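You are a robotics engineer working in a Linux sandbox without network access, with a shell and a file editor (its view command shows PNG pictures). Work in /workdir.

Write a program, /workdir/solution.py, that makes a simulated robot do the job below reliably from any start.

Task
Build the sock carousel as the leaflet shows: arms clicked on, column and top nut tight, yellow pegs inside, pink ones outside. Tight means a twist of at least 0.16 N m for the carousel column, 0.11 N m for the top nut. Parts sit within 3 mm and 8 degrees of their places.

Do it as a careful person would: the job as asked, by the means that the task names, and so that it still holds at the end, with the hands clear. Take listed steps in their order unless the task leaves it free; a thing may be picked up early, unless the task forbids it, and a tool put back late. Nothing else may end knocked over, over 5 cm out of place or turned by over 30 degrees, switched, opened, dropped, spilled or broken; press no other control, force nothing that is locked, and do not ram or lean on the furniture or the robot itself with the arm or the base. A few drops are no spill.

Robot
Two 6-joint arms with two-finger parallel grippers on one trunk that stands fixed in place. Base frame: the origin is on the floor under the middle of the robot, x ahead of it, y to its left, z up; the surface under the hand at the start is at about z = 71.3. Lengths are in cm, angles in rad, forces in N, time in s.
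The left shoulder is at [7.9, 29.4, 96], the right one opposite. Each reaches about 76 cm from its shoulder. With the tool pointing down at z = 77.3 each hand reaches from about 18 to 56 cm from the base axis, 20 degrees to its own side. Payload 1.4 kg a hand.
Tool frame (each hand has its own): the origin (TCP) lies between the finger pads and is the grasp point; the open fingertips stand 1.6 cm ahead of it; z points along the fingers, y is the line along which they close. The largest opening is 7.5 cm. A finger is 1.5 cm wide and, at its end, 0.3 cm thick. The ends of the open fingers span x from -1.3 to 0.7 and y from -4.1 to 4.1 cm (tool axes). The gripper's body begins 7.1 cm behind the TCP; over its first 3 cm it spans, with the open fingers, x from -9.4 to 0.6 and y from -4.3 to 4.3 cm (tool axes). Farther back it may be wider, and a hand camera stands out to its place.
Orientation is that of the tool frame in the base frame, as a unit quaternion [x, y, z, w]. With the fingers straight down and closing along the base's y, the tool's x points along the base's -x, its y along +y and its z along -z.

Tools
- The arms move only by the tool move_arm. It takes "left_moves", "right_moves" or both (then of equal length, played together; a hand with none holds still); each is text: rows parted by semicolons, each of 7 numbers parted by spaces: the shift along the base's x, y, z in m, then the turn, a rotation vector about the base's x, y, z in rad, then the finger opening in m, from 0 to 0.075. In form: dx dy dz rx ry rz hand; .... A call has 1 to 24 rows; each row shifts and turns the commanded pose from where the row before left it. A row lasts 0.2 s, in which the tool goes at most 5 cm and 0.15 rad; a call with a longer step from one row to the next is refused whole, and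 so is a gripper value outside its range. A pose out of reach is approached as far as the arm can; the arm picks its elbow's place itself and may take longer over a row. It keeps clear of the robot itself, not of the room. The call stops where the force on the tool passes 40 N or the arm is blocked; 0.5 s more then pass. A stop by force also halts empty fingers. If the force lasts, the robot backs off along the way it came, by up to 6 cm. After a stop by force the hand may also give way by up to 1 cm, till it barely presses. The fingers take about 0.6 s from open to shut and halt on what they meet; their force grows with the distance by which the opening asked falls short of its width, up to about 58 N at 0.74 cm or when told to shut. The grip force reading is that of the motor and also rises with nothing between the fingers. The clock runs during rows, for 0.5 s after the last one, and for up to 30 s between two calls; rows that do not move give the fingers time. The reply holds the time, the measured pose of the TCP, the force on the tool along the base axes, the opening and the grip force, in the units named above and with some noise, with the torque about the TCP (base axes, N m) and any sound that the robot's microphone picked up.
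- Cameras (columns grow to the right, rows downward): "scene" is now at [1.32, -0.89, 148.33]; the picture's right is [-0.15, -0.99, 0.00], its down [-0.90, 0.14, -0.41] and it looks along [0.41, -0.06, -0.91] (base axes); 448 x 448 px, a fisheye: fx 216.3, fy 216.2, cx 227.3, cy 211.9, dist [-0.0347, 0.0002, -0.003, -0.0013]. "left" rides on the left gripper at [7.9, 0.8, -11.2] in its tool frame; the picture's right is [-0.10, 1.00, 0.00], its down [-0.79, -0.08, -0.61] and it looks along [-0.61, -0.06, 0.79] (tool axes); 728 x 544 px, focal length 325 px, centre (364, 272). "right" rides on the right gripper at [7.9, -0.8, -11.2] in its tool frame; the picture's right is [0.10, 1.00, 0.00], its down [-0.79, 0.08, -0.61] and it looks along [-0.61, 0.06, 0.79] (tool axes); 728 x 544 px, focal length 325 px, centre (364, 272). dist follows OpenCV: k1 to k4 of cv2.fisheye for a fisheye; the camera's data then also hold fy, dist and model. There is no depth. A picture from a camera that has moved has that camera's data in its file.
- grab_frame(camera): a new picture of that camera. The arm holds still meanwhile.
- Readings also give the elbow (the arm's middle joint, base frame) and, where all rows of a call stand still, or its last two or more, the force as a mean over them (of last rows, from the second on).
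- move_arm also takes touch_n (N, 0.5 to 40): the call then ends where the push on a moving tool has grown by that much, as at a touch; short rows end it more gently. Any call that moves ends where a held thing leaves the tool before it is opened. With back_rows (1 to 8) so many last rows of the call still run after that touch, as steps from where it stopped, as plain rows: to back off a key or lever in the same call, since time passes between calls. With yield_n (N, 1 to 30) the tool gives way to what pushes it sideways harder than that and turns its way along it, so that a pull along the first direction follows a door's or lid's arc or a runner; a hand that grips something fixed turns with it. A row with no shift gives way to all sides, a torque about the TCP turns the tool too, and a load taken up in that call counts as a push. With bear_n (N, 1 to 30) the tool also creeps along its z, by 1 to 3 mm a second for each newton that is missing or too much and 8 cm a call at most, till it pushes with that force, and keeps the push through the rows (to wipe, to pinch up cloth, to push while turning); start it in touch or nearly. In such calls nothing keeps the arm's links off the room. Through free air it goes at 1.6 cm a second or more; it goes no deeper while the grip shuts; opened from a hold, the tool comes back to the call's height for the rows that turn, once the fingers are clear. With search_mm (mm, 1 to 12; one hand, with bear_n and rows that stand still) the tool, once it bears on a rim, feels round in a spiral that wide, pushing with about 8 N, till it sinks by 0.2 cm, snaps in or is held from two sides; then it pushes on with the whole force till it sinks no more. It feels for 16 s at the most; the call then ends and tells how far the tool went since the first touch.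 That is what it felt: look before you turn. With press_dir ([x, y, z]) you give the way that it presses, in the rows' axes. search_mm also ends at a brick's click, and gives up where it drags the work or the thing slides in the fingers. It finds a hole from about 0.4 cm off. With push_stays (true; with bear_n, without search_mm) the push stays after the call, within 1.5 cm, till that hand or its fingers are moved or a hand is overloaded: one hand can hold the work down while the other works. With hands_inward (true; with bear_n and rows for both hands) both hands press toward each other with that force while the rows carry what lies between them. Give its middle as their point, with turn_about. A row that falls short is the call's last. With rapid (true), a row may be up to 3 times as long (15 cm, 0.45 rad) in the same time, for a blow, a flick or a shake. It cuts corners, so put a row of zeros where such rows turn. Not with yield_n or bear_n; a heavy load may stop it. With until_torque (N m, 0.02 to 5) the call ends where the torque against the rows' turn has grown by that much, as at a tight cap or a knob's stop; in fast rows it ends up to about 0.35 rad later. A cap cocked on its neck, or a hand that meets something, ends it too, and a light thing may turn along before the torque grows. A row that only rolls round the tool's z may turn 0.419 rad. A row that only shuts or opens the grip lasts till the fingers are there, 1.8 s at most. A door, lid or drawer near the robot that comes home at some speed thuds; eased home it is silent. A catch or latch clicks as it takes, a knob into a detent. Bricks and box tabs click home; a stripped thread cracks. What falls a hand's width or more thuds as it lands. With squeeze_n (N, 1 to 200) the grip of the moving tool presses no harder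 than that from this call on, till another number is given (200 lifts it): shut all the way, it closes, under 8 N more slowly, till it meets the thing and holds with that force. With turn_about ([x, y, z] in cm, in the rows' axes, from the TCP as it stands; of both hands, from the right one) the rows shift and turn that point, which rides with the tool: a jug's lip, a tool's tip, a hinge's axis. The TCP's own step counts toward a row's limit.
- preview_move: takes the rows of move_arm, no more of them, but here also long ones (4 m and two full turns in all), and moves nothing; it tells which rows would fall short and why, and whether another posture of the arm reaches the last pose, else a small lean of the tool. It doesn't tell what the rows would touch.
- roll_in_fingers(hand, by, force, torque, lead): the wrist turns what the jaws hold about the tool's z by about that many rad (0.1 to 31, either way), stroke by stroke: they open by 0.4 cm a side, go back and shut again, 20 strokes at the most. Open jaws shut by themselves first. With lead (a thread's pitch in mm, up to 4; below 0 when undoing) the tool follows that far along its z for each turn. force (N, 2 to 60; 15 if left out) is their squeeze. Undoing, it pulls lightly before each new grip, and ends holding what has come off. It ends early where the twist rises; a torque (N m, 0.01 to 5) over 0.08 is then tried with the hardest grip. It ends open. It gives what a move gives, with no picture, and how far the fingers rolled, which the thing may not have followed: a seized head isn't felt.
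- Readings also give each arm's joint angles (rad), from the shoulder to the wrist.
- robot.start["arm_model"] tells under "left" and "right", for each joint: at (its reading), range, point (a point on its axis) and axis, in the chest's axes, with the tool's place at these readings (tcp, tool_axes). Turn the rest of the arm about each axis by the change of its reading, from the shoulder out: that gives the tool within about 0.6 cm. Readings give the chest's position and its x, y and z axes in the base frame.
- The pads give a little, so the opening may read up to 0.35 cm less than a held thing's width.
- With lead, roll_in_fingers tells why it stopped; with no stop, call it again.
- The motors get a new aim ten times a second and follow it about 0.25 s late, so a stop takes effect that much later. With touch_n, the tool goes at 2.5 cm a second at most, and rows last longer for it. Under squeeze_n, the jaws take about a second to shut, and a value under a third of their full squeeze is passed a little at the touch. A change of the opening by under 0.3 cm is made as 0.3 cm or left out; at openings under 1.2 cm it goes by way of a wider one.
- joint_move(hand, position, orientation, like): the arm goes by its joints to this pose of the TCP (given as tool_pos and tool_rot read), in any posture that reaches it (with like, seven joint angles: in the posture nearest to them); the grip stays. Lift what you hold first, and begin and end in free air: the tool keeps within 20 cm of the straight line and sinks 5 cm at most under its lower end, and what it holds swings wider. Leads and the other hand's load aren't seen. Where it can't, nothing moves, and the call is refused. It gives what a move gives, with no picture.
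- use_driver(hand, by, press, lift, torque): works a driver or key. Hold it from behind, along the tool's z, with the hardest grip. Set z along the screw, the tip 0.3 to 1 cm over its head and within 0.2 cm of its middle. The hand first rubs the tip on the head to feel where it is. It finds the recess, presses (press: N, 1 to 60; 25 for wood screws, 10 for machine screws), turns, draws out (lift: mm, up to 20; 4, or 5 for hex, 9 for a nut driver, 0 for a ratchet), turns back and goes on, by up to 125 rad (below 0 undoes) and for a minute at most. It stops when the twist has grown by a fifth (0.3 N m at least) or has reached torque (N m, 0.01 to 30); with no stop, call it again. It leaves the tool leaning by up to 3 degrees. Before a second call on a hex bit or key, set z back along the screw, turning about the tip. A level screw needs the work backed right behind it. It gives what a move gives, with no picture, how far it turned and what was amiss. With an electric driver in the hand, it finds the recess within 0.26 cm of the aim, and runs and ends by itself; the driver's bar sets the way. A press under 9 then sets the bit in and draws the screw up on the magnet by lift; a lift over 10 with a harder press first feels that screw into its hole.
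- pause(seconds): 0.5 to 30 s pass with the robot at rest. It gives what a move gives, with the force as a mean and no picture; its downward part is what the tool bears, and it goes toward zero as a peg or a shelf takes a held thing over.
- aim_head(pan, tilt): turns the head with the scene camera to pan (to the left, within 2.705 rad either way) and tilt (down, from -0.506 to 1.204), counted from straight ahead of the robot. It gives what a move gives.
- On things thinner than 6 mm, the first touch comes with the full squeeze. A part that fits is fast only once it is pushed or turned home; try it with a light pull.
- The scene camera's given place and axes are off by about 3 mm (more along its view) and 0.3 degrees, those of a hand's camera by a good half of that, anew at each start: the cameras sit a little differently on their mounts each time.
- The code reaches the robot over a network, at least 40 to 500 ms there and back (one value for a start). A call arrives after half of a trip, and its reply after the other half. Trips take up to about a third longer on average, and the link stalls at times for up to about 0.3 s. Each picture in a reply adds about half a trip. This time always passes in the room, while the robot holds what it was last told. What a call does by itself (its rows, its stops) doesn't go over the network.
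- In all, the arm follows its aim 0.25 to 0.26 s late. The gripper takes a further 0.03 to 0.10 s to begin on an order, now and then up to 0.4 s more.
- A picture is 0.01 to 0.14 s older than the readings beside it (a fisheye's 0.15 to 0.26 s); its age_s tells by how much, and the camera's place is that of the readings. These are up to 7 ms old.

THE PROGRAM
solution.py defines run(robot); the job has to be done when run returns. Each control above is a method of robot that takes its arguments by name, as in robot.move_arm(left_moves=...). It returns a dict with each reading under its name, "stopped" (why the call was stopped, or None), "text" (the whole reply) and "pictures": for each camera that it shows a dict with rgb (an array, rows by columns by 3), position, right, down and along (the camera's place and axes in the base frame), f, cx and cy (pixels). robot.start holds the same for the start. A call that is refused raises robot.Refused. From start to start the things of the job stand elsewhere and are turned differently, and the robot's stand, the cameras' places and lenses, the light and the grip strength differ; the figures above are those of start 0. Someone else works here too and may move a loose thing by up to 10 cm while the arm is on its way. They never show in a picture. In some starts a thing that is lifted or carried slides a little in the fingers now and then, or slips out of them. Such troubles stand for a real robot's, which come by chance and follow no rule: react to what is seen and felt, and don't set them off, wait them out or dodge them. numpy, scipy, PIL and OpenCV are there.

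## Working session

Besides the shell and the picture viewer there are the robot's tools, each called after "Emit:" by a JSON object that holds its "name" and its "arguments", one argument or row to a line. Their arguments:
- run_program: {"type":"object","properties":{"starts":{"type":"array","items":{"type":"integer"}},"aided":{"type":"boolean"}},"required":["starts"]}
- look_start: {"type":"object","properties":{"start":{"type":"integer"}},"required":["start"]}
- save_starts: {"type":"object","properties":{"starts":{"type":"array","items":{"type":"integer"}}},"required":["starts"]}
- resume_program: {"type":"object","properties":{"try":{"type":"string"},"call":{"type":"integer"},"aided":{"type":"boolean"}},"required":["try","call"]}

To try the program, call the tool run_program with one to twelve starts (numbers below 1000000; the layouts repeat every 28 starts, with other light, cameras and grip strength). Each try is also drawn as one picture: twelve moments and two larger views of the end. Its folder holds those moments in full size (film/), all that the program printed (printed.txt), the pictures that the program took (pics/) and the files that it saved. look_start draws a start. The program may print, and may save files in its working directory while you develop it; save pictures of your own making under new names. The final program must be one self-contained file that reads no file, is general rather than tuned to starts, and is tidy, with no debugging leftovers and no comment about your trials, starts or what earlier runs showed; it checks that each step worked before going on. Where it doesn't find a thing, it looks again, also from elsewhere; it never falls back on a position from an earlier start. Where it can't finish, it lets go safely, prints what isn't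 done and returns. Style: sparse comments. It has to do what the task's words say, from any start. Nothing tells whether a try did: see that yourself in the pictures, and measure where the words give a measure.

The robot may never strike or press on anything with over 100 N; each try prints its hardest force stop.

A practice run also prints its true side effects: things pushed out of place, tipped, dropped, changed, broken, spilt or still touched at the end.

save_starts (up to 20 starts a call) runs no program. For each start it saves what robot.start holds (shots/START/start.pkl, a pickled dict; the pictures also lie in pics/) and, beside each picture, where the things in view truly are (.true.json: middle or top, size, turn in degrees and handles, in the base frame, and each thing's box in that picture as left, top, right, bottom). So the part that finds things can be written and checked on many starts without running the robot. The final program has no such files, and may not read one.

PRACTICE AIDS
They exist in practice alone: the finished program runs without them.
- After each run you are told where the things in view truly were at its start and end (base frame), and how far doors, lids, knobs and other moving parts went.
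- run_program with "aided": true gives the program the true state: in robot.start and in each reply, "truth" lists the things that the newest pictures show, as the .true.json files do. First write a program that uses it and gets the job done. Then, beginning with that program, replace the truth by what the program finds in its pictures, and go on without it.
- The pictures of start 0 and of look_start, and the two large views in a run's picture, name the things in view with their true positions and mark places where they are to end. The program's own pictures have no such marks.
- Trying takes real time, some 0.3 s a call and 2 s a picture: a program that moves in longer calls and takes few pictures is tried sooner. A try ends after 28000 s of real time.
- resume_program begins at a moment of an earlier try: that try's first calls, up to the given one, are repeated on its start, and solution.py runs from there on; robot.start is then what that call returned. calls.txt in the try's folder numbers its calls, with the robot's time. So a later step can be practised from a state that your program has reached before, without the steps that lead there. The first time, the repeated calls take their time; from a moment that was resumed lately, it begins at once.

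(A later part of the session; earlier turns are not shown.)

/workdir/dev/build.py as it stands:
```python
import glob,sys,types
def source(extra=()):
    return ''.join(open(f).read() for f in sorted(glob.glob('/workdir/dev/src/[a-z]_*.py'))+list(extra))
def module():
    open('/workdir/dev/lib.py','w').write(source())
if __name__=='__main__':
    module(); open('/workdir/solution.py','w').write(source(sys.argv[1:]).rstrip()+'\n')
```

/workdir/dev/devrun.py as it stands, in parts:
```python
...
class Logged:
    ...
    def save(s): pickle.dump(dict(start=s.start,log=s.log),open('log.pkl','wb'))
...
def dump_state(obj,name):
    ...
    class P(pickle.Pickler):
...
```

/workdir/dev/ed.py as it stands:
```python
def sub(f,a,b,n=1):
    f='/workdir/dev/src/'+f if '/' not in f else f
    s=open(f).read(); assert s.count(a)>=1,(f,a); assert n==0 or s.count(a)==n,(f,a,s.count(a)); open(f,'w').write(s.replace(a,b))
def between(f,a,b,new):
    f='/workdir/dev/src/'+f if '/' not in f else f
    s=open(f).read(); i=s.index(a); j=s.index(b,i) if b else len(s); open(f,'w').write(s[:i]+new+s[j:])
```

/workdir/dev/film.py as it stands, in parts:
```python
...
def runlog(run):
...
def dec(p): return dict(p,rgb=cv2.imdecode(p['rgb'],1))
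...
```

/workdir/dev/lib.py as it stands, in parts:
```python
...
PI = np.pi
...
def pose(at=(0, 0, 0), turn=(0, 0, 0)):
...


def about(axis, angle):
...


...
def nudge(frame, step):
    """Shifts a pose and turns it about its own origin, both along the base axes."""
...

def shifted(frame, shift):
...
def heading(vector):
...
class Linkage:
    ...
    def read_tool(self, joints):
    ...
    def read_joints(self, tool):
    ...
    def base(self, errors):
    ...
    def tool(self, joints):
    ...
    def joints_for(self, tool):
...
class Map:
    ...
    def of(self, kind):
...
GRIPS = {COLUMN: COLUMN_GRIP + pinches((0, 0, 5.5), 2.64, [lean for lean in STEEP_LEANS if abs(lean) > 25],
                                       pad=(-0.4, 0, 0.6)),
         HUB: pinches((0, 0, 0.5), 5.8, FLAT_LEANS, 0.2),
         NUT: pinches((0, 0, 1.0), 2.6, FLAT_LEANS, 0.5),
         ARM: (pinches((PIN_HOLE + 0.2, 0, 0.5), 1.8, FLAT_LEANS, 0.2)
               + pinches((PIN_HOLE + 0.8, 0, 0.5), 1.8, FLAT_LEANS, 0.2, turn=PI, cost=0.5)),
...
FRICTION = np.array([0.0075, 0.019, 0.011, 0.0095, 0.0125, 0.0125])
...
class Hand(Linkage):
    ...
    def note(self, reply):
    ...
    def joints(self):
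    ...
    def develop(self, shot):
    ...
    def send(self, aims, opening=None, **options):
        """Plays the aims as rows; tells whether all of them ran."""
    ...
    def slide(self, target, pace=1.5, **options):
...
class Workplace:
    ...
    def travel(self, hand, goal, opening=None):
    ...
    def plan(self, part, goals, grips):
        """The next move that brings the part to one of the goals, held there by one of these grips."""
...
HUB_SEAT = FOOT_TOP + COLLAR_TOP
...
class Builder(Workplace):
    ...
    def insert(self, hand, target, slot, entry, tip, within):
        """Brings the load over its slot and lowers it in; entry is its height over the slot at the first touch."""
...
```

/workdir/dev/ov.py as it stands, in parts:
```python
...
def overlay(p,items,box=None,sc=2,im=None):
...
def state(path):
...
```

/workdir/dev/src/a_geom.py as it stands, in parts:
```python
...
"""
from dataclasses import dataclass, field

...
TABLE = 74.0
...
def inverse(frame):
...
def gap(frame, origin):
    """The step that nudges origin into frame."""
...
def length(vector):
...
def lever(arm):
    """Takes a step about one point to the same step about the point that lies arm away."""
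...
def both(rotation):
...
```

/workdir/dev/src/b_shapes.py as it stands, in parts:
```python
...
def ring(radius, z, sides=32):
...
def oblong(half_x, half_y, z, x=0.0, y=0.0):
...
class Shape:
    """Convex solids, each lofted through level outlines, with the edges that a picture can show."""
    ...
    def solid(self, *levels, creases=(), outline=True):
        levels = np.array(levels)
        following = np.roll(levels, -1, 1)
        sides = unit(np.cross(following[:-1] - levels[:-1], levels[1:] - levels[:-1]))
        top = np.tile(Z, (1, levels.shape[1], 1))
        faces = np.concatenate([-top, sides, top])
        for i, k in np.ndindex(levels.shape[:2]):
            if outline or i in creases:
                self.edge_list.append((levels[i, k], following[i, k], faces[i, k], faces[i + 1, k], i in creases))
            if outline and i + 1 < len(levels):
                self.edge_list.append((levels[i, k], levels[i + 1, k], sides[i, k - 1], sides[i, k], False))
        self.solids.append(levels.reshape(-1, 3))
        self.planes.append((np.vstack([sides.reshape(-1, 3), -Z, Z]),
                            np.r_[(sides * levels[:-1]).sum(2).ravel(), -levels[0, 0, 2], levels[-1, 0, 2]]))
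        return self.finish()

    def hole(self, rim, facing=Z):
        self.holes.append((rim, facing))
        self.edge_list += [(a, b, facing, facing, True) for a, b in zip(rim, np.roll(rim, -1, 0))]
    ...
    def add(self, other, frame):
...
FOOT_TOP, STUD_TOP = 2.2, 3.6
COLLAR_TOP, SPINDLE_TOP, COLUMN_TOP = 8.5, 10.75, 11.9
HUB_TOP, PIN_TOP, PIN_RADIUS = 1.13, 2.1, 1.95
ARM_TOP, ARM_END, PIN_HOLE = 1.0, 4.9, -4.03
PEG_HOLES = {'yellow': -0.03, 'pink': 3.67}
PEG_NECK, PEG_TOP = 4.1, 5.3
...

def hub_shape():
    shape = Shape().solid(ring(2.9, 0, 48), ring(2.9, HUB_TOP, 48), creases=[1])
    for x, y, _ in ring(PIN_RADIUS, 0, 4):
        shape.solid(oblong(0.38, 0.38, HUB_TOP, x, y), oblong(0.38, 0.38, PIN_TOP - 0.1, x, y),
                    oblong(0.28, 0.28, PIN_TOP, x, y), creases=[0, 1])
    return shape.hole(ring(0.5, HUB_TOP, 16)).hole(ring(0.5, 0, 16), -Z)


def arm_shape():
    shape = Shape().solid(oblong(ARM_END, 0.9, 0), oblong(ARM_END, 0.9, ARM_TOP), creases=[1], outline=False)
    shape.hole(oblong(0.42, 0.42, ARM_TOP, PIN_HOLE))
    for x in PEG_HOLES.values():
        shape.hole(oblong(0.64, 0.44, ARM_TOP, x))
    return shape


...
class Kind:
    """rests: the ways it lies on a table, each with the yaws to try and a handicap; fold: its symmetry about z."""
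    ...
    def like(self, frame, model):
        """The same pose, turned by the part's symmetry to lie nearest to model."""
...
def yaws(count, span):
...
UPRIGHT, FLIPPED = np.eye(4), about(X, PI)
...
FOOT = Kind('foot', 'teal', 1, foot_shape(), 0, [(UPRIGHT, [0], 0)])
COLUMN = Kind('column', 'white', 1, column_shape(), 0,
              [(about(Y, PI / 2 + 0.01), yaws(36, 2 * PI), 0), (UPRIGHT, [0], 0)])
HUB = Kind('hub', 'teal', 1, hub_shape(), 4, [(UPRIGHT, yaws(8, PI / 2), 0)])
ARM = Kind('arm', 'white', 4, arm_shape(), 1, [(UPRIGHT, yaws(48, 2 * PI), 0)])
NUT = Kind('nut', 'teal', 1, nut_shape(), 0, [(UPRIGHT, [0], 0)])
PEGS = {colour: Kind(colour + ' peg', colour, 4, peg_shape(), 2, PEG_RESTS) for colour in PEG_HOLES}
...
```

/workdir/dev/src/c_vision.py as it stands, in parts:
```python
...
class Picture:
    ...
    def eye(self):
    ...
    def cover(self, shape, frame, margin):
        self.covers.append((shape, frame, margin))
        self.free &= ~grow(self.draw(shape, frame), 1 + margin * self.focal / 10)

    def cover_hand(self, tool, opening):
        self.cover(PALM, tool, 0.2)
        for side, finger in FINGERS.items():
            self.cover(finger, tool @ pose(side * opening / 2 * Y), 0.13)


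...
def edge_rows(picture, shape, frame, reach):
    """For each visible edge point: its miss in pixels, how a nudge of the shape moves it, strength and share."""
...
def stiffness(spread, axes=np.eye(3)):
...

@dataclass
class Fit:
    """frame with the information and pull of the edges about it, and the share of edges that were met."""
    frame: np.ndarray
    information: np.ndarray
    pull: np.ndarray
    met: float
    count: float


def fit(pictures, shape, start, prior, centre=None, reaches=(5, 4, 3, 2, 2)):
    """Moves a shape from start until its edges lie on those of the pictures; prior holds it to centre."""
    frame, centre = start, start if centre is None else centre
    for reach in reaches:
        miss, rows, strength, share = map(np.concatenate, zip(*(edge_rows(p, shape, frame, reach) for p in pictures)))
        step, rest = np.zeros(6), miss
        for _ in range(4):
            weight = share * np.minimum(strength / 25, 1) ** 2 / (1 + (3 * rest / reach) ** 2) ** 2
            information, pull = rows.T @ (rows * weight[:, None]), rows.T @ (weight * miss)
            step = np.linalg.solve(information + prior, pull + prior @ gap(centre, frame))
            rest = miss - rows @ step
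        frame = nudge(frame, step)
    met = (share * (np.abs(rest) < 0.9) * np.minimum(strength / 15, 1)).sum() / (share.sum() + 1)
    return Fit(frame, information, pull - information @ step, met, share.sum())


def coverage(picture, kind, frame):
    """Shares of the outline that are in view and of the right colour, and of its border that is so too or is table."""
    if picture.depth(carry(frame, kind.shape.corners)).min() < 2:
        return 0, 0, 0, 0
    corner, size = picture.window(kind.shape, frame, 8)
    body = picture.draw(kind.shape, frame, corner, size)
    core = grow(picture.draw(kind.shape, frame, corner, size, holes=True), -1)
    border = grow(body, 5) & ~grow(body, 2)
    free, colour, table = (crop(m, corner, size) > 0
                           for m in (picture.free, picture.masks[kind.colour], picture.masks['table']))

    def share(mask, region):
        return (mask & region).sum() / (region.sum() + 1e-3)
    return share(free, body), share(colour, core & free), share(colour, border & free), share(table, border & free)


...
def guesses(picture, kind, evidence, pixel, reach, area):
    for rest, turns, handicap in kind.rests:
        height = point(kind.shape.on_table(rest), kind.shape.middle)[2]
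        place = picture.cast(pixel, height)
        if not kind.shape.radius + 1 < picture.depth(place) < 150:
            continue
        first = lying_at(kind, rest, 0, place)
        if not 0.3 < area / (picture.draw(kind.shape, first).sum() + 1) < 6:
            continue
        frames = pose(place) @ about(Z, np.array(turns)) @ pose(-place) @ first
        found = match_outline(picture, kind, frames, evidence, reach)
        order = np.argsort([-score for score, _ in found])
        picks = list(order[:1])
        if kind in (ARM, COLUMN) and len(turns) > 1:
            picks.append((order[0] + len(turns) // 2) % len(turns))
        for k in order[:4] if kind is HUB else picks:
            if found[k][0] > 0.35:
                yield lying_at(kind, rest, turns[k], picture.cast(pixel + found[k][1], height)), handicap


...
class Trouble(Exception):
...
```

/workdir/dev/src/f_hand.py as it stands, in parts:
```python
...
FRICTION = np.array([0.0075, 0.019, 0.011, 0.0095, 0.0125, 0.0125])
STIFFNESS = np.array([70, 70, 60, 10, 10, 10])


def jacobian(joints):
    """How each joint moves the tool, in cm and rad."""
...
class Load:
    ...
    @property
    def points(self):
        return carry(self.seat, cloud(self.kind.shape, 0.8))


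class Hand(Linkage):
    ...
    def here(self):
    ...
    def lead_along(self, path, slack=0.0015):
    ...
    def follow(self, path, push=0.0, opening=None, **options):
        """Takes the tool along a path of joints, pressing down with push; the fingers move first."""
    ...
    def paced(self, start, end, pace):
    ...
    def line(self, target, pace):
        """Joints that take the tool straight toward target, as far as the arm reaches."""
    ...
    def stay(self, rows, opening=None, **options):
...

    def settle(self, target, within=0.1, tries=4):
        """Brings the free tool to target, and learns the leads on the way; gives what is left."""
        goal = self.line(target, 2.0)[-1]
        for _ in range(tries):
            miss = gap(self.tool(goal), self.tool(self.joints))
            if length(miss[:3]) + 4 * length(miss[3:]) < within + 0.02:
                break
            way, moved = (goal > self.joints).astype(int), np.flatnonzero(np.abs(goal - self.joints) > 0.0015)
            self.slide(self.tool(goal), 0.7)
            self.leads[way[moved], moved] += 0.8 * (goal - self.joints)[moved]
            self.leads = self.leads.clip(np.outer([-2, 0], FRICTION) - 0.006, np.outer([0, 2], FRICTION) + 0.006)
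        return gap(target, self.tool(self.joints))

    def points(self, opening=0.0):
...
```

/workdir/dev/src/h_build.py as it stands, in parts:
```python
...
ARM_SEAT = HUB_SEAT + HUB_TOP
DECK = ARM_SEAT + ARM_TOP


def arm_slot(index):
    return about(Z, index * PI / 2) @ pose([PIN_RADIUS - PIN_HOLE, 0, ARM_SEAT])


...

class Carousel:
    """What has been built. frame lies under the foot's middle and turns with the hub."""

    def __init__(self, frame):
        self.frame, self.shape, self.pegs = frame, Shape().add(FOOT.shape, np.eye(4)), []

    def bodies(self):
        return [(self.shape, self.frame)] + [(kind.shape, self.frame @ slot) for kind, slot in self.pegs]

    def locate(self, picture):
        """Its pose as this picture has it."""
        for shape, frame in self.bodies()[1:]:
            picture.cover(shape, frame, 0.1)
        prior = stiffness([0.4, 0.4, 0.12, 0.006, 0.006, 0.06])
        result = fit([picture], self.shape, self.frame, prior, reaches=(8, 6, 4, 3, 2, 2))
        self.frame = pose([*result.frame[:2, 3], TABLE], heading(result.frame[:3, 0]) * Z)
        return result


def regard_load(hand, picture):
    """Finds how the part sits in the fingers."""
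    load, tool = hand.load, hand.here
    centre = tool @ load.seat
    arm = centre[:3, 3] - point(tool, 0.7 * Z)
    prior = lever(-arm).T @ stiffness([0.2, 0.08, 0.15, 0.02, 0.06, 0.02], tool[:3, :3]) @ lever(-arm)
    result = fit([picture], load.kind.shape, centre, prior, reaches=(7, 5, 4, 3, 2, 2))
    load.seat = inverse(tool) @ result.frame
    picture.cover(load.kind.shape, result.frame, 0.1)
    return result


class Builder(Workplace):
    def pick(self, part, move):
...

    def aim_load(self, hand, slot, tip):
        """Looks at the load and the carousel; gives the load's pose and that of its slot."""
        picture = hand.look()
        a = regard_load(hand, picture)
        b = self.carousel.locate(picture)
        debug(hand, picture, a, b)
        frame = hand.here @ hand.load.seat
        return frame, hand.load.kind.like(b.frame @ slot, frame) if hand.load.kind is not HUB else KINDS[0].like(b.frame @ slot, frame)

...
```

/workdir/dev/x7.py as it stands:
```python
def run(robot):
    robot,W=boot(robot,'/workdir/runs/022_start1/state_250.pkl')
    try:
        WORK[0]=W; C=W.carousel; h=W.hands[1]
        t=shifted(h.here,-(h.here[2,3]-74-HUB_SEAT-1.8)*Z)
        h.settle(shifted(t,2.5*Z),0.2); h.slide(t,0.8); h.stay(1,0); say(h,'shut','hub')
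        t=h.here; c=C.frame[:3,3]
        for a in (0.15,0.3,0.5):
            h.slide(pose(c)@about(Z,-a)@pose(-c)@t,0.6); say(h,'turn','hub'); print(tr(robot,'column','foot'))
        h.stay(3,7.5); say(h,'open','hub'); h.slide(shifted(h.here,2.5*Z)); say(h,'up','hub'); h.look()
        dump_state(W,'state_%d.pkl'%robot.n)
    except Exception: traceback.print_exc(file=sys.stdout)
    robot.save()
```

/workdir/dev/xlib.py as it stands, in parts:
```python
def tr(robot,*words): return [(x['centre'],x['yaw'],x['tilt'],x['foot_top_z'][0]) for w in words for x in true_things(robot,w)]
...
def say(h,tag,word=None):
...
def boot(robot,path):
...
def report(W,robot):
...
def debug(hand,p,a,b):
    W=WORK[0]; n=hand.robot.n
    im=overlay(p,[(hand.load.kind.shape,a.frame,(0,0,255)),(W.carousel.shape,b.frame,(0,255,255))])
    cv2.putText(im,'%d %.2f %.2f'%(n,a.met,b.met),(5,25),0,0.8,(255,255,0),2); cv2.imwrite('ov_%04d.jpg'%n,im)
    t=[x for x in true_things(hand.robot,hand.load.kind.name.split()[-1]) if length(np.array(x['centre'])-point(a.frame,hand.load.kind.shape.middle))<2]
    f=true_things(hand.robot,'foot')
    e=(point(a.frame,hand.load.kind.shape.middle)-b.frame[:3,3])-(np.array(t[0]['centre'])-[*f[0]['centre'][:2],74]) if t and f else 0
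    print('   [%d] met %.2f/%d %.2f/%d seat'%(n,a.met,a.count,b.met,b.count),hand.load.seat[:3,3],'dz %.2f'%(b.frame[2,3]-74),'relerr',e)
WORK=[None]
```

```bash
cd /workdir/dev; cat > /tmp/e1.py <<'EOF'
import sys; sys.path.insert(0,'/workdir/dev')
from ed import *
between('b_shapes.py','def hub_shape():','def arm_shape','''def pins_shape(shape, shown):
    for x, y, _ in ring(PIN_RADIUS, 0, 4):
        shape.solid(oblong(0.38, 0.38, HUB_TOP, x, y), oblong(0.38, 0.38, PIN_TOP - 0.1, x, y),
                    oblong(0.28, 0.28, PIN_TOP, x, y), creases=[0, 1] * shown, outline=shown)
    return shape


def disc_shape():
    return (Shape().solid(ring(2.9, 0, 48), ring(2.9, HUB_TOP, 48), creases=[1])
            .hole(ring(0.5, HUB_TOP, 16)).hole(ring(0.5, 0, 16), -Z))


''')
sub('b_shapes.py',"HUB = Kind('hub', 'teal', 1, hub_shape(), 4, [(UPRIGHT, yaws(8, PI / 2), 0)])","HUB = Kind('hub', 'teal', 1, pins_shape(disc_shape(), False), 0, [(UPRIGHT, [0], 0)])\nDISC, PINS = disc_shape(), pins_shape(Shape(), True)")
sub('c_vision.py',"for k in order[:4] if kind is HUB else picks:","for k in picks:")
sub('c_vision.py',"def coverage(",'''def agreement(picture, shape, frame, reach):
    """How well the shape's edges, as they stand, lie on edges of the picture."""
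    miss, _, strength, share = edge_rows(picture, shape, frame, reach)
    return (share * np.tanh(strength / 15) * np.exp(-2 * (miss / reach) ** 2)).sum() / (share.sum() + 10)


def coverage(''')
EOF
python3 /tmp/e1.py; python3 build.py; cat > t_yaw.py <<'EOF'
from ov import *
import time
W=state('/workdir/runs/023_start1/state_260.pkl'); h=W.hands[1]
for run in ('22','23'):
  d,L=runlog(run); last=None
  for e in L['log']:
    r=e.get('r',{})
    if 'right_tool_pos' in r and e['kind']!='grab_frame': h.note(r); h.aim=h.reading
    if e['kind']=='grab_frame' and e['n']>=250 and e['kw']['camera']=='right':
        p=h.develop(dec(r['pictures']['right']))
        sh=Shape().add(FOOT.shape,np.eye(4)).add(COLUMN.shape,pose(FOOT_TOP*Z)).add(DISC,pose(HUB_SEAT*Z))
        f=fit([p],sh,W.carousel.frame,stiffness([0.4,0.4,0.12,0.006,0.006,0.06]),reaches=(8,6,4,3,2,2))
        p.cover(sh,f.frame,-0.02)
        t0=time.time(); ys=np.radians(np.arange(0,90,3)); base=f.frame@about(Z,-heading(f.frame[:3,0]))@pose(HUB_SEAT*Z)
        sc=np.array([agreement(p,PINS,base@about(Z,y),2) for y in ys]); print(run,e['n'],f.met,time.time()-t0,np.degrees(ys[sc.argmax()]),[t['yaw']%90 for t in r.get('truth',[]) if 'hub' in t['name']]); print(np.round(sc,2))
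        g=fit([p],PINS,base@about(Z,ys[sc.argmax()]),stiffness([0.03,0.03,0.03,0.002,0.002,0.06]),reaches=(2,2,2)); print(g.met,heading(g.frame[:3,0])*57.3)
        im=overlay(p,[(sh,f.frame,(0,255,255)),(PINS,g.frame,(0,0,255))],(280,20,460,250),4); last=im
  cv2.imwrite('a.png',last)
EOF
python3 t_yaw.py
```

```text
22 250 0.7982623347439293 0.04875969886779785 78.0 [79.0]
[0.33 0.31 0.27 0.26 0.25 0.27 0.22 0.25 0.25 0.28 0.25 0.22 0.25 0.24 0.2  0.23 0.24 0.27 0.31 0.35 0.3  0.28 0.33 0.34 0.39 0.44 0.65 0.53 0.4  0.36]
0.7372634245897898 78.85088351375123
23 260 0.8104190465624743 0.04956412315368652 45.0 [46.0]
[0.28 0.25 0.28 0.28 0.28 0.29 0.35 0.37 0.34 0.39 0.3  0.31 0.34 0.4  0.46 0.63 0.49 0.41 0.43 0.35 0.32 0.28 0.29 0.26 0.27 0.26 0.24 0.3  0.28 0.26]
0.668833990563667 45.17541935897179
```

View /workdir/dev/a.png

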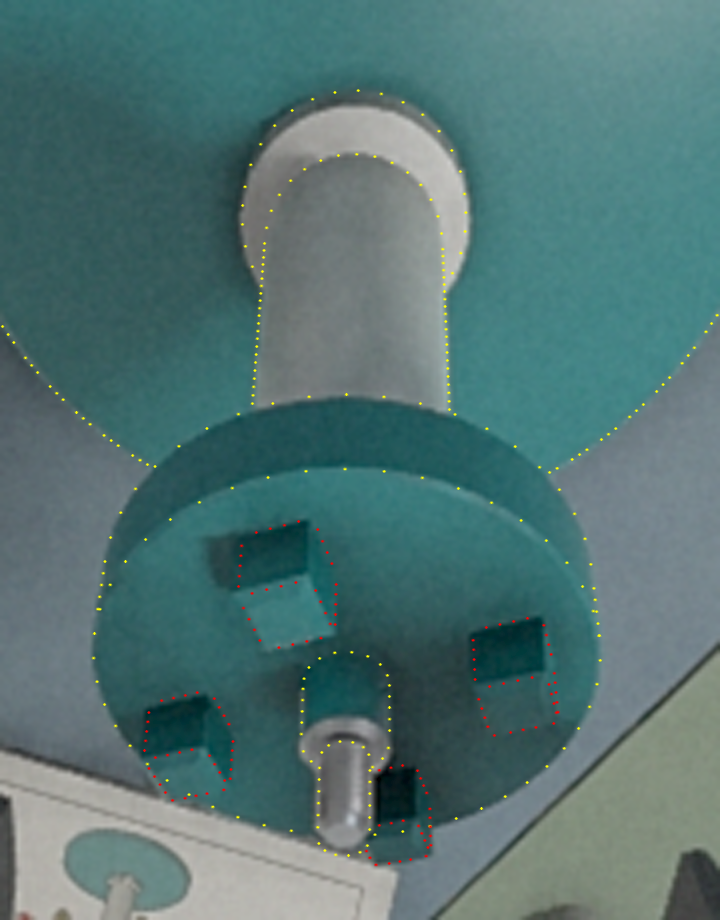

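```bash
cd /workdir/dev; cat > x8.py <<'EOF'
def run(robot):
    robot,W=boot(robot,'/workdir/runs/023_start1/state_260.pkl')
    try:
        h=W.hands[1]; h.slide(shifted(h.here,6*Z)); rng=np.random.default_rng(0); q0=h.joints.copy()
        np.set_printoptions(precision=1)
        for js in ([3,4,5],[0,2],[1]):
          m=np.zeros(6,bool); m[js]=True
          for mode in ('direct','away','awayslow'):
            E=[];S=[];O=[]
            for t in range(14):
                q=h.reading.copy(); d=rng.uniform(0.001,0.008,6)*np.where(q0>q,1,-1)*m; s=np.sign(d)
                keep=q+(h.aim-q).clip(-0.5*FRICTION,0.5*FRICTION)
                fin=np.where(m,q+d+s*FRICTION,keep); rel=np.where(m,q+d+0.5*s*FRICTION,keep)
                away=np.where(m,q+d-s*(0.015+FRICTION),keep)
                if mode=='direct': rows=[fin,fin,fin,rel]
                elif mode=='away': rows=[away,away,fin,fin,fin,rel]
                else:
                    back=np.where(m,q+d-s*(0.015-FRICTION),keep); rows=[away,away]+list(np.linspace(back,fin,4))+[fin,fin,rel]
                h.send(np.array(rows)); E.append(((h.reading-q-d)*s)[m]); O.append((h.reading-q)[~m]); S.append(s[m])
            E=np.array(E)*1e3; S=np.array(S)
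            print(js,mode,'mean+',np.array([E[S[:,k]>0,k].mean() for k in range(len(js))]),'mean-',np.array([E[S[:,k]<0,k].mean() for k in range(len(js))]),'sd',np.array([np.sqrt((E[S[:,k]>0,k].var()+E[S[:,k]<0,k].var())/2) for k in range(len(js))]),'others',np.abs(O).max(0)*1e3)
    except Exception: traceback.print_exc(file=sys.stdout)
    robot.save()
EOF
cd ..; python3 dev/build.py dev/devrun.py dev/xlib.py dev/x8.py
```

```text
(no output)
```

Emit:
{"name": "resume_program", "arguments": {
  "try": "023_start1",
  "call": 260,
  "aided": true
}}

```text
start 1: the program ran to its end; ended at 642 s after 127 calls; force stops 0; side effects: none; picture: runs/024_start1/film.png
truly, at the start (base frame, cm): weighted carousel foot middle [37.8, 6.1, 75.8], turned -91.0 degrees; carousel hub middle [48.3, -24.1, 75.1], turned -125.0 degrees; carousel arm middle [23.7, -17.2, 74.5], turned -106.0 degrees; carousel arm middle [30.4, -15.8, 74.5], turned -90.0 degrees; carousel arm middle [36.0, -13.1, 74.5], turned -89.0 degrees; carousel arm middle [46.2, -9.7, 74.5], turned -100.0 degrees; yellow sock peg middle [44.6, -32.5, 76.6], turned 139.0 degrees; yellow sock peg middle [20.9, -27.7, 76.6], turned 162.0 degrees; yellow sock peg middle [41.3, -15.9, 76.6], turned 88.0 degrees; yellow sock peg middle [38.8, -22.3, 76.6], turned 23.0 degrees; pink sock peg middle [32.1, -8.1, 76.6], turned 170.0 degrees; pink sock peg middle [41.5, -10.3, 76.6], turned 174.0 degrees; pink sock peg middle [47.9, -37.4, 76.6], turned -103.0 degrees; carousel column middle [26.3, -3.3, 75.6], turned -171.0 degrees; top nut middle [63.9, -34.8, 75.0], turned -179.0 degrees; peg block middle [32.5, -29.5, 75.2], turned -90.0 degrees
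truly, at the end (base frame, cm): weighted carousel foot middle [37.8, 6.3, 75.8], turned -99.0 degrees; carousel hub middle [37.8, 6.3, 85.8], turned -138.0 degrees; carousel arm middle [23.7, -17.2, 74.5], turned -106.0 degrees; carousel arm middle [30.4, -15.8, 74.5], turned -90.0 degrees; carousel arm middle [36.0, -13.1, 74.5], turned -89.0 degrees; carousel arm middle [46.2, -9.7, 74.5], turned -100.0 degrees; yellow sock peg middle [44.6, -32.5, 76.6], turned 139.0 degrees; yellow sock peg middle [20.9, -27.7, 76.6], turned 162.0 degrees; yellow sock peg middle [41.3, -15.9, 76.6], turned 88.0 degrees; yellow sock peg middle [38.8, -22.3, 76.6], turned 23.0 degrees; pink sock peg middle [32.1, -8.1, 76.6], turned 170.0 degrees; pink sock peg middle [47.9, -37.4, 76.6], turned -103.0 degrees; carousel column middle [37.8, 6.3, 82.1], turned 79.0 degrees; top nut middle [63.9, -34.8, 75.0], turned -179.0 degrees; crank grip middle [43.5, 24.5, 75.7], turned 90.0 degrees; axle cap middle [54.5, 22.5, 74.7], turned 90.0 degrees
[3, 4, 5] direct mean+ [0.6 0.6 0.9] mean- [-2.7  1.2 -0.3] sd [3.5 2.5 1.8] others [2.1 3.5 1.1]
[3, 4, 5] away mean+ [ 0.7 -0.9  0. ] mean- [-2.6  0.3  0. ] sd [4.9 1.7 1.7] others [1.8 0.7 4.9]
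[3, 4, 5] awayslow mean+ [-1.3 -1.4  3.7] mean- [-1.2  0.3  1.2] sd [3.6 1.7 1.2] others [1.4 1.1 7.5]
[0, 2] direct mean+ [-0.9 -0.9] mean- [1.  2.6] sd [1.5 4.1] others [0.7 1.9 1.4 1.5]
[0, 2] away mean+ [-0.3 -2.7] mean- [2.3 8.4] sd [1.3 8.1] others [0.7 5.6 1.5 1.7]
solution.py:1599: RuntimeWarning: Mean of empty slice.
  print(js,mode,'mean+',np.array([E[S[:,k]>0,k].mean() for k in range(len(js))]),'mean-',np.array([E[S[:,k]<0,k].mean() for k in range(len(js))]),'sd',np.array([np.sqrt((E[S[:,k]>0,k].var()+E[S[:,k]<0,k].var())/2) for k in range(len(js))]),'others',np.abs(O).max(0)*1e3)
  ret = ret.dtype.type(ret / rcount)
solution.py:1599: RuntimeWarning: Degrees of freedom <= 0 for slice
  print(js,mode,'mean+',np.array([E[S[:,k]>0,k].mean() for k in range(len(js))]),'mean-',np.array([E[S[:,k]<0,k].mean() for k in range(len(js))]),'sd',np.array([np.sqrt((E[S[:,k]>0,k].var()+E[S[:,k]<0,k].var())/2) for k in range(len(js))]),'others',np.abs(O).max(0)*1e3)
  arrmean = um.true_divide(arrmean, div, out=arrmean,
  ret = ret.dtype.type(ret / rcount)
[0, 2] awayslow mean+ [-1.4 -9.7] mean- [2.2 nan] sd [1.3 nan] others [0.9 6.7 1.7 2. ]
[1] direct mean+ [nan] mean- [-3.8] sd [nan] others [ 1.5 14.6  5.6  0.7  1.3]
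[1] away mean+ [nan] mean- [-15.2] sd [nan] others [ 1.4 39.9 19.8  0.9  1.6]
[1] awayslow mean+ [nan] mean- [-15.1] sd [nan] others [  1.4 119.3  60.    1.7   2.2]
```

```bash
cd /workdir/dev; cat > t_a.py <<'EOF'
from ov import *
W=state('/workdir/runs/023_start1/state_260.pkl'); h=W.hands[1]
d,L=runlog('24'); np.set_printoptions(precision=1)
cmd=h.read_tool(h.aim)
for e in L['log']:
    for row in e['kw']['right_moves'].split(';'):
        v=np.array(row.split(),float); cmd=nudge(cmd,np.r_[v[:3]*100,v[3:6]])
    h.note(e['r']); a=h.read_joints(cmd)
    if e['n']%4==0 or e['n']>380: print(e['n'],h.read_tool(h.reading)[:3,3],'q',h.reading*1e3,'lag',(a-h.reading)*1e3,h.force,e['r']['stopped'])
EOF
python3 t_a.py
```

```text
264 [38.5  7.1 95.5] q [ 854.   692.   996.5 1067.9  129.   463.6] lag [ 3.   6.3 -4.9  7.1  1.8  7.5] [-0.9 -1.3 -0.9] None
268 [38.6  7.2 95.6] q [ 854.   692.2  996.4 1062.6  124.4  461.4] lag [ 1.8  6.1 -4.8  0.5  7.9  5.9] [-4.  -4.9 -2.4] None
272 [38.4  7.  95.6] q [ 853.3  692.   994.8 1073.8  124.7  456.8] lag [  2.4   6.3  -3.3 -10.   -6.5  -4.8] [-1.9 -1.4 -0.5] None
276 [38.6  7.2 95.6] q [ 853.7  692.3  994.  1062.6  121.3  460.4] lag [ 2.   6.  -2.5 -3.5  6.8  6.2] [-2.3 -2.3 -0.8] None
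280 [38.4  7.  95.7] q [ 853.3  692.5  989.2 1078.6  124.9  461.6] lag [  2.4   5.8   2.4 -11.4   8.7   3.6] [-2.  -3.2 -1.2] None
284 [38.4  7.1 95.7] q [ 853.3  692.3  990.  1077.1  122.4  467.2] lag [ 2.4  5.9  1.6 -6.6 -6.5  3.7] [-1.8 -3.  -1.1] None
288 [38.5  7.1 95.7] q [ 854.   692.2  988.9 1071.5  124.2  455.8] lag [ 1.7  6.1  2.6  0.1  5.2 -5.1] [0.5 0.8 0.5] None
292 [38.6  7.1 95.7] q [ 853.2  692.3  989.7 1070.5  125.5  463.4] lag [ 2.6  6.   1.9 -8.2  9.  -3.6] [0.5 1.  0.2] None
296 [38.5  7.1 95.6] q [ 853.7  691.5  997.2 1066.1  120.4  458.8] lag [ 2.   6.8 -5.6  4.6  8.  -4.3] [2.7 2.7 1.6] None
300 [38.4  7.1 95.4] q [ 853.5  692.2  999.7 1066.   120.   452.1] lag [ 2.3  6.1 -4.7 -2.4  9.  -3.9] [-1.8 -3.2 -2.1] None
304 [38.7  6.8 95.5] q [ 842.8  692.2  998.2 1068.8  115.5  462.1] lag [-0.8  6.  -8.2 -4.7  7.5  4.7] [0.1 1.2 1.5] None
308 [38.5  7.1 95.6] q [ 850.6  692.5  994.9 1066.4  115.7  461.6] lag [-4.7  5.7  9.7 -2.3  5.5  5.2] [-2.1 -2.5 -1. ] None
312 [38.7  7.2 95.9] q [ 849.3  692.4  985.9 1066.2  115.8  461.7] lag [-3.5  5.8  5.2 -2.1  5.4  5.1] [-2.4 -2.  -0.8] None
316 [38.6  7.1 95.6] q [ 849.9  692.5  993.3 1066.9  115.   462.3] lag [ 7.2  5.8  5.4 -2.8  5.9  4.5] [ 0.8 -0.3  0.9] None
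320 [38.4  7.3 95.6] q [ 854.4  692.3  994.8 1064.6  115.2  461.5] lag [ 2.7  5.9 15.2 -0.5  5.8  5.3] [-0.2 -0.8  0.1] None
324 [38.6  7.1 95.9] q [ 848.8  692.5  983.5 1074.9  115.5  460.6] lag [ 5.7  5.7 12.7 -7.3  5.4  6.1] [-0.3  0.3  0.6] None
328 [38.4  7.5 96. ] q [ 858.   692.3  980.9 1073.2  116.1  461.8] lag [ 3.6  5.9  9.8 -3.   4.9  5. ] [-2.8 -3.2 -1.3] None
332 [38.4  7.3 95.8] q [ 855.   692.5  988.2 1072.   117.   461.7] lag [-4.   5.7 18.6 -1.9  4.   5.1] [-2.1 -1.2 -0.7] None
336 [38.5  7.  95.7] q [ 850.5  692.   989.6 1075.4  115.7  461.8] lag [ 5.5  6.3 10.2 -4.3  5.3  4.9] [0.9 1.8 0.9] None
340 [38.7  7.2 96.1] q [ 848.6  692.2  977.1 1075.9  115.2  461.4] lag [ 6.3  6.1  7.  -2.9  5.7  5.3] [ 1.  -0.2  0.9] None
344 [39.2  7.4 97.3] q [ 844.7  692.8  936.1 1088.   115.7  460.9] lag [ 0.8  5.5 18.5 -6.6  5.2  5.8] [-2.3 -2.4 -0.3] None
348 [39.4  7.9 98.3] q [ 846.4  691.4  905.  1091.7  114.9  460.7] lag [  3.4 -15.9  20.1  -7.7   5.6   6.1] [-1.3 -3.3 -2. ] None
352 [39.6  8.  99. ] q [ 846.4  691.   880.2 1101.1  116.1  461.7] lag [  3.3 -12.5   6.5  -4.7   4.4   5.1] [-3.  -3.  -3.6] None
356 [39.7  8.2 99.7] q [ 846.9  690.8  856.3 1111.   115.3  461.4] lag [  2.8 -11.1  15.9  -9.7   5.2   5.4] [0.4 1.3 0.5] None
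360 [39.8  8.3 99.7] q [ 846.6  701.5  839.7 1115.   114.5  461.3] lag [  2.8 -23.1  12.4  -7.6   6.    5.4] [4.9 5.1 2.6] None
364 [40.1  8.6 99.4] q [ 846.8  731.   798.  1134.6  114.9  460.7] lag [  2.6 -28.   25.7 -10.9   5.6   6. ] [-1.7 -2.3 -2.3] None
368 [40.7  9.3 99.4] q [ 846.3  807.4  664.7 1194.5  115.2  461.5] lag [  2.7 -29.9  25.  -15.9   5.3   5.2] [5.2 5.  2.8] None
372 [41.   9.5 99. ] q [ 845.5  841.3  617.9 1214.5  115.5  460.5] lag [  3.6 -10.8   5.6  -4.8   5.    6.3] [-0.1  0.5  0.2] None
376 [ 41.3   9.8 100.7] q [ 845.9  862.1  518.5 1255.8  115.6  461.7] lag [  3.1 -16.7  45.8 -24.4   4.9   5. ] [-3.  -3.8 -2.1] None
380 [41.2  9.7 99.3] q [ 844.8  946.9  399.7 1340.6  114.9  460.8] lag [  4.3 -41.5  54.6 -38.2   5.7   5.9] [3.  3.  1.3] None
381 [ 41.2   9.8 101.1] q [ 845.8  972.9  280.4 1395.   115.4  461.3] lag [  2.7 -41.4 124.6 -59.1   5.1   5.4] [-0.5 -1.2  0.3] None
382 [ 41.2   9.9 100.9] q [ 846.8  978.4  277.6 1395.8  115.   462. ] lag [  1.8 -20.1   7.7  -5.3   5.5   4.7] [ 0.6  0.1 -0.5] None
383 [ 41.3   9.9 100.5] q [ 846.1  977.9  293.5 1388.   114.7  461.1] lag [  2.5 -10.6 -10.9   3.4   5.8   5.6] [0.9 1.7 0.1] None
384 [40.9  9.5 99.6] q [ 846.8  942.2  394.4 1356.7  116.4  462. ] lag [   1.8   21.5 -107.    34.7    4.1    4.7] [ 2.2  3.4 -0.8] None
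385 [41.   9.5 99.8] q [ 845.7  994.8  280.7 1416.7  115.1  460.6] lag [  2.8 -68.4 108.  -55.1   5.4   6.1] [-0.2  0.  -0.8] None
386 [40.9  9.4 99.2] q [ 845.9  980.1  331.8 1396.4  115.4  461.2] lag [  2.7  -2.5 -46.   15.8   5.1   5.5] [ 3.4  2.5 -0.9] None
387 [ 40.9   9.4 100.4] q [ 845.1  988.4  269.2 1428.   114.9  460.9] lag [  3.5 -24.1  56.8 -26.8   5.7   5.8] [-1.1  0.2  0. ] None
```

```bash
cd /workdir/dev; cat > /tmp/e1.py <<'EOF'
import sys; sys.path.insert(0,'/workdir/dev')
from ed import *
sub('f_hand.py',"STIFFNESS = np.array([70, 70, 60, 10, 10, 10])\n","""STIFFNESS = np.array([70, 70, 60, 10, 10, 10])
SCATTER = np.array([0.0015, 0.004, 0.0035, 0.003, 0.002, 0.0015])
JOINT_SETS = np.array(list(np.ndindex((2,) * 6)))[1:]
""")
between('f_hand.py','    def settle(','    def points(','''    def step_to(self, goal, least=0.0015):
        """A short step in free air, from which the leads are learnt. No aim stays where its joint is about to slip."""
        start = self.joints
        way, moved = (goal > start).astype(int), np.flatnonzero(np.abs(goal - start) > least)
        aims = self.lead_along(np.vstack([self.paced(start, goal, 0.8), goal, goal]), least)
        rest = goal + (aims[-1] - goal).clip(*(self.leads + np.outer([0.4, -0.4], FRICTION)))
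        if not self.send(np.vstack([aims, rest]).clip(self.low, self.high)):
            raise Trouble('the %s hand has met something' % self.name)
        self.leads[way[moved], moved] += 0.6 * (goal - self.joints)[moved]
        self.leads = self.leads.clip(np.outer([-2, 0], FRICTION) - 0.008, np.outer([0, 2], FRICTION) + 0.008)

    def settle(self, target, within=0.1, tries=4):
        goal = self.line(target, 2.0)[-1]
        for _ in range(tries):
            miss = gap(self.tool(goal), self.here)
            if length(miss[:3]) + 4 * length(miss[3:]) > within + 0.02:
                self.step_to(goal)

    def slopes(self, tip):
        """How each joint moves a frame that rides on the tool."""
        return lever(self.here[:3, :3] @ tip[:3, 3]) @ both(self.base(self.errors)[:3, :3]) @ jacobian(self.joints)

    def miss(self, tip, rim, hover, slack):
        """How far tip is from hovering over rim so that the shoulder alone lowers it in, in units of slack."""
        way = self.slopes(tip)[:3, 1] / self.slopes(tip)[2, 1]
        weight = both(rim[:3, :3]).T / np.array(slack)[:, None]
        weight[:2, 2] -= weight[:2, :2] @ way[:2]
        return weight @ gap(shifted(rim, hover * way), self.here @ tip), weight @ self.slopes(tip)

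    def trim(self, *aim, tries=8):
        """Takes out the miss with those joints that do it most exactly."""
        for _ in range(tries):
            miss, slopes = self.miss(*aim)
            if length(miss) < 0.8:
                break
            steps = np.linalg.pinv(slopes * JOINT_SETS[:, None]) @ miss
            left = ((steps @ slopes.T - miss) ** 2).sum(1) + JOINT_SETS @ (length(slopes.T) * SCATTER) ** 2
            self.step_to(self.joints + steps[left.argmin()], 1e-4)

    def dip(self, tip, depth):
        """Lowers tip by the shoulder alone."""
        self.follow(self.joints - np.outer([0.5, 1, 1], depth / self.slopes(tip)[2, 1] * np.eye(6)[1]))

''')
between('h_build.py','class Carousel:','def regard_load','''@dataclass
class Fitting:
    """slots: where the parts of a kind belong. lip: the part's point that leads in, entry: its way from the first
    touch to the seat, slack: how far it may miss there along the part's axes."""
    slots: np.ndarray
    lip: tuple
    entry: float
    slack: tuple


FITTINGS = {COLUMN: Fitting(pose([FOOT_TOP * Z]), (0, 0, 0), STUD_TOP - FOOT_TOP, (0.07, 0.07, 0.3, 0.03, 0.03, 1)),
            HUB: Fitting(pose([HUB_SEAT * Z]), (0, 0, 0), COLUMN_TOP - COLLAR_TOP, (0.08, 0.08, 0.3, 0.03, 0.03, 1)),
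            ARM: Fitting(ARM_SLOTS, (PIN_HOLE, 0, 0), PIN_TOP - HUB_TOP, (0.05, 0.05, 0.25, 0.025, 0.025, 0.04)),
            NUT: Fitting(pose([NUT_SEAT * Z]), (0, 0, 0), FOOT_TOP + COLUMN_TOP - NUT_SEAT, (0.06, 0.06, 0.3, 0.03, 0.03, 1)),
            **{kind: Fitting(ARM_SLOTS @ pose([PEG_HOLES[colour], 0, ARM_TOP - PEG_NECK]), (0, 0, 0), PEG_NECK,
                             (0.12, 0.03, 0.25, 0.04, 0.05, 0.05)) for colour, kind in PEGS.items()}}


class Carousel:
    """What has been built: filled lists kinds with their slots' numbers. frame lies under the foot and turns with the hub."""

    def __init__(self, frame):
        self.frame, self.filled = frame, []
        self.update()

    def update(self):
        self.stem, self.rotor, self.shape = Shape().add(FOOT.shape, UPRIGHT), Shape(), Shape()
        for kind, index in self.filled:
            slot = FITTINGS[kind].slots[index]
            if kind is HUB:
                self.stem.add(DISC, slot)
                self.rotor.add(PINS, slot)
            elif kind not in PEGS.values():
                (self.rotor if kind is ARM else self.stem).add(kind.shape, slot)
        self.shape.add(self.stem, UPRIGHT).add(self.rotor, UPRIGHT)

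    def count(self, kind):
        return sum(other is kind for other, _ in self.filled)

    def slot(self, kind, index):
        return self.frame @ FITTINGS[kind].slots[index]

    def pegs(self):
        return [(kind.shape, self.slot(kind, index)) for kind, index in self.filled if kind in PEGS.values()]

    def bodies(self):
        return [(self.shape, self.frame)] + self.pegs()

    def locate(self, picture, turn=0.2):
        """Finds its pose in a picture; the hub may have spun by turn."""
        def fit_with(shape, start, others, reaches, give):
            scene = picture.covered(others, 0.05)
            return fit([scene], shape, start, stiffness([give, give, 0.3 * give, 0.006, 0.006, 0.05]), reaches=reaches)
        result = fit_with(self.stem, self.frame, [(self.rotor, self.frame)] * self.count(HUB) + self.pegs(),
                          (8, 6, 4, 3, 2, 2), 0.4)
        if self.count(HUB):
            frames = result.frame @ about(Z, np.arange(-turn, turn + 0.01, 0.025))
            scene = picture.covered([(self.stem, result.frame)], -0.02)
            self.frame = max(frames, key=lambda frame: agreement(scene, self.rotor, frame, 2 + bool(self.count(ARM))))
            result = fit_with(self.shape, self.frame, self.pegs(), (3, 2, 2), 0.3)
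        self.frame = pose([*result.frame[:2, 3], TABLE], heading(result.frame[:3, 0]) * Z)
        return result


''')
between('h_build.py','def arm_slot(index)','@dataclass','''NUT_SEAT = FOOT_TOP + SPINDLE_TOP
ARM_SLOTS = about(Z, yaws(4, 2 * PI)) @ pose([PIN_RADIUS - PIN_HOLE, 0, ARM_SEAT])


''')
sub('h_build.py','DECK = ARM_SEAT + ARM_TOP\n\n\n','DECK = ARM_SEAT + ARM_TOP\n')
sub('c_vision.py','''    def cover_hand(''','''    def covered(self, bodies, margin):
        twin = copy.copy(self)
        twin.free, twin.covers = self.free.copy(), list(self.covers)
        for shape, frame in bodies:
            twin.cover(shape, frame, margin)
        return twin

    def cover_hand(''')
sub('c_vision.py',"1 + margin * self.focal / 10)","1.5 + abs(margin) * self.focal / 10)")
sub('a_geom.py',"from dataclasses","import copy\nfrom dataclasses")
between('h_build.py','    def aim_load(',None,'''    def aim_load(self, hand, index):
        """Looks at the load and the carousel; gives the pose of the load's slot."""
        picture, kind = hand.look(), hand.load.kind
        a = regard_load(hand, picture)
        b = self.carousel.locate(picture)
        debug(hand, picture, a, b)
        return kind.like(b.frame @ FITTINGS[kind].slots[index], hand.here @ hand.load.seat)

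    def enter(self, hand, index):
        """Lines the load up over its slot and lowers it past the rim; gives the slot's pose."""
        load, fitting = hand.load, FITTINGS[hand.load.kind]
        lip, depth = pose(fitting.lip), min(0.9, fitting.entry - 0.1)
        slot = self.aim_load(hand, index)
        for attempt in range(8):
            for look in range(5):
                rim = shifted(slot, fitting.entry * Z) @ lip
                aim = load.seat @ lip, rim, 0.4, fitting.slack
                miss = hand.miss(*aim)[0]
                print('   miss', miss)
                if look and length(miss) < 1.1:
                    break
                if not look:
                    hand.settle(shifted(rim, 0.5 * Z) @ inverse(aim[0]), 0.2, 2)
                n = hand.robot.n
                hand.trim(*aim)
                print('   trims', hand.robot.n - n, hand.miss(*aim)[0])
                slot = self.aim_load(hand, index)
            tip = load.seat @ lip
            hand.dip(tip, (hand.here @ tip)[2, 3] - rim[2, 3] + depth)
            sunk = rim[2, 3] - (hand.here @ tip)[2, 3]
            say(hand, 'dip %.2f' % sunk, load.kind.name.split()[-1]); print(gap(hand.here @ tip, rim) * 10)
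            if sunk > 0.35:
                return slot
            hand.slide(shifted(hand.here, 0.9 * Z))
            slot = self.aim_load(hand, index)
        raise Trouble('the %s does not go in' % load.kind.name)
''')
sub('b_shapes.py','''        return self.finish()

    def finish(self):
''','''        return self.finish()

    def finish(self):
''')
EOF
python3 /tmp/e1.py; cat > x9.py <<'EOF'
def extra(h): return [l for l in h.reply['text'].split('\n') if not l.startswith(('left','right','time','chest','head'))]
def run(robot):
    robot,W=boot(robot,'/workdir/runs/023_start1/state_260.pkl')
    try:
        WORK[0]=W; h=W.hands[1]; W.carousel=C=Carousel(W.carousel.frame); C.filled=[(COLUMN,0),(HUB,0)]; C.update()
        C.locate(h.look(),PI/4); print(heading(C.frame[:3,0])*57.3); report(W,robot)
        part=min(W.map.of(ARM),key=lambda p:length(p.middle-[36,-13,74])); F=FITTINGS[ARM]
        goals=shifted(C.frame@F.slots,0.3*Z)
        m=W.plan(part,goals,GRIPS[ARM]); h=m.hand; idx=int(length(goals[:,:3,3]-m.target[:3,3]).argmin()); print(m.cost,h.name,m.grip.leans,m.grip.costs,m.final,idx)
        W.pick(part,m); say(h,'lifted','arm')
        W.travel(h,h.joints_for(shifted(m.target,(F.entry+2)*Z)@inverse(h.load.seat)))
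        slot=W.enter(h,idx)
        dump_state(W,'state_%d.pkl'%robot.n)
        for push in (0,5,10,15,20,25,30):
            h.follow(np.array([h.joints_for(slot@inverse(h.load.seat))]*2),push=push); say(h,'push %d'%push,'arm'); print(gap(h.here@h.load.seat@pose(F.lip),slot@pose(F.lip))*10)
        h.slide(h.here); say(h,'relax','arm'); W.aim_load(h,idx)
        h.follow(np.array([h.joints]*2),push=-3); say(h,'pull','arm'); h.slide(slot@inverse(h.load.seat))
        h.stay(1,3); h.load=None; h.slide(shifted(h.here,4*Z)); say(h,'off'); print(tr(robot,'arm','hub'))
        C.filled.append((ARM,idx)); C.update(); p=h.look(); b=C.locate(p); cv2.imwrite('ov_%04d.jpg'%robot.n,overlay(p,[(C.shape,b.frame,(0,255,255))]))
        dump_state(W,'state_%d.pkl'%robot.n)
    except Exception: traceback.print_exc(file=sys.stdout)
    robot.save()
EOF
cd ..; python3 dev/build.py dev/devrun.py dev/xlib.py dev/x9.py; python3 -c "import solution"
```

```text
(no output)
```

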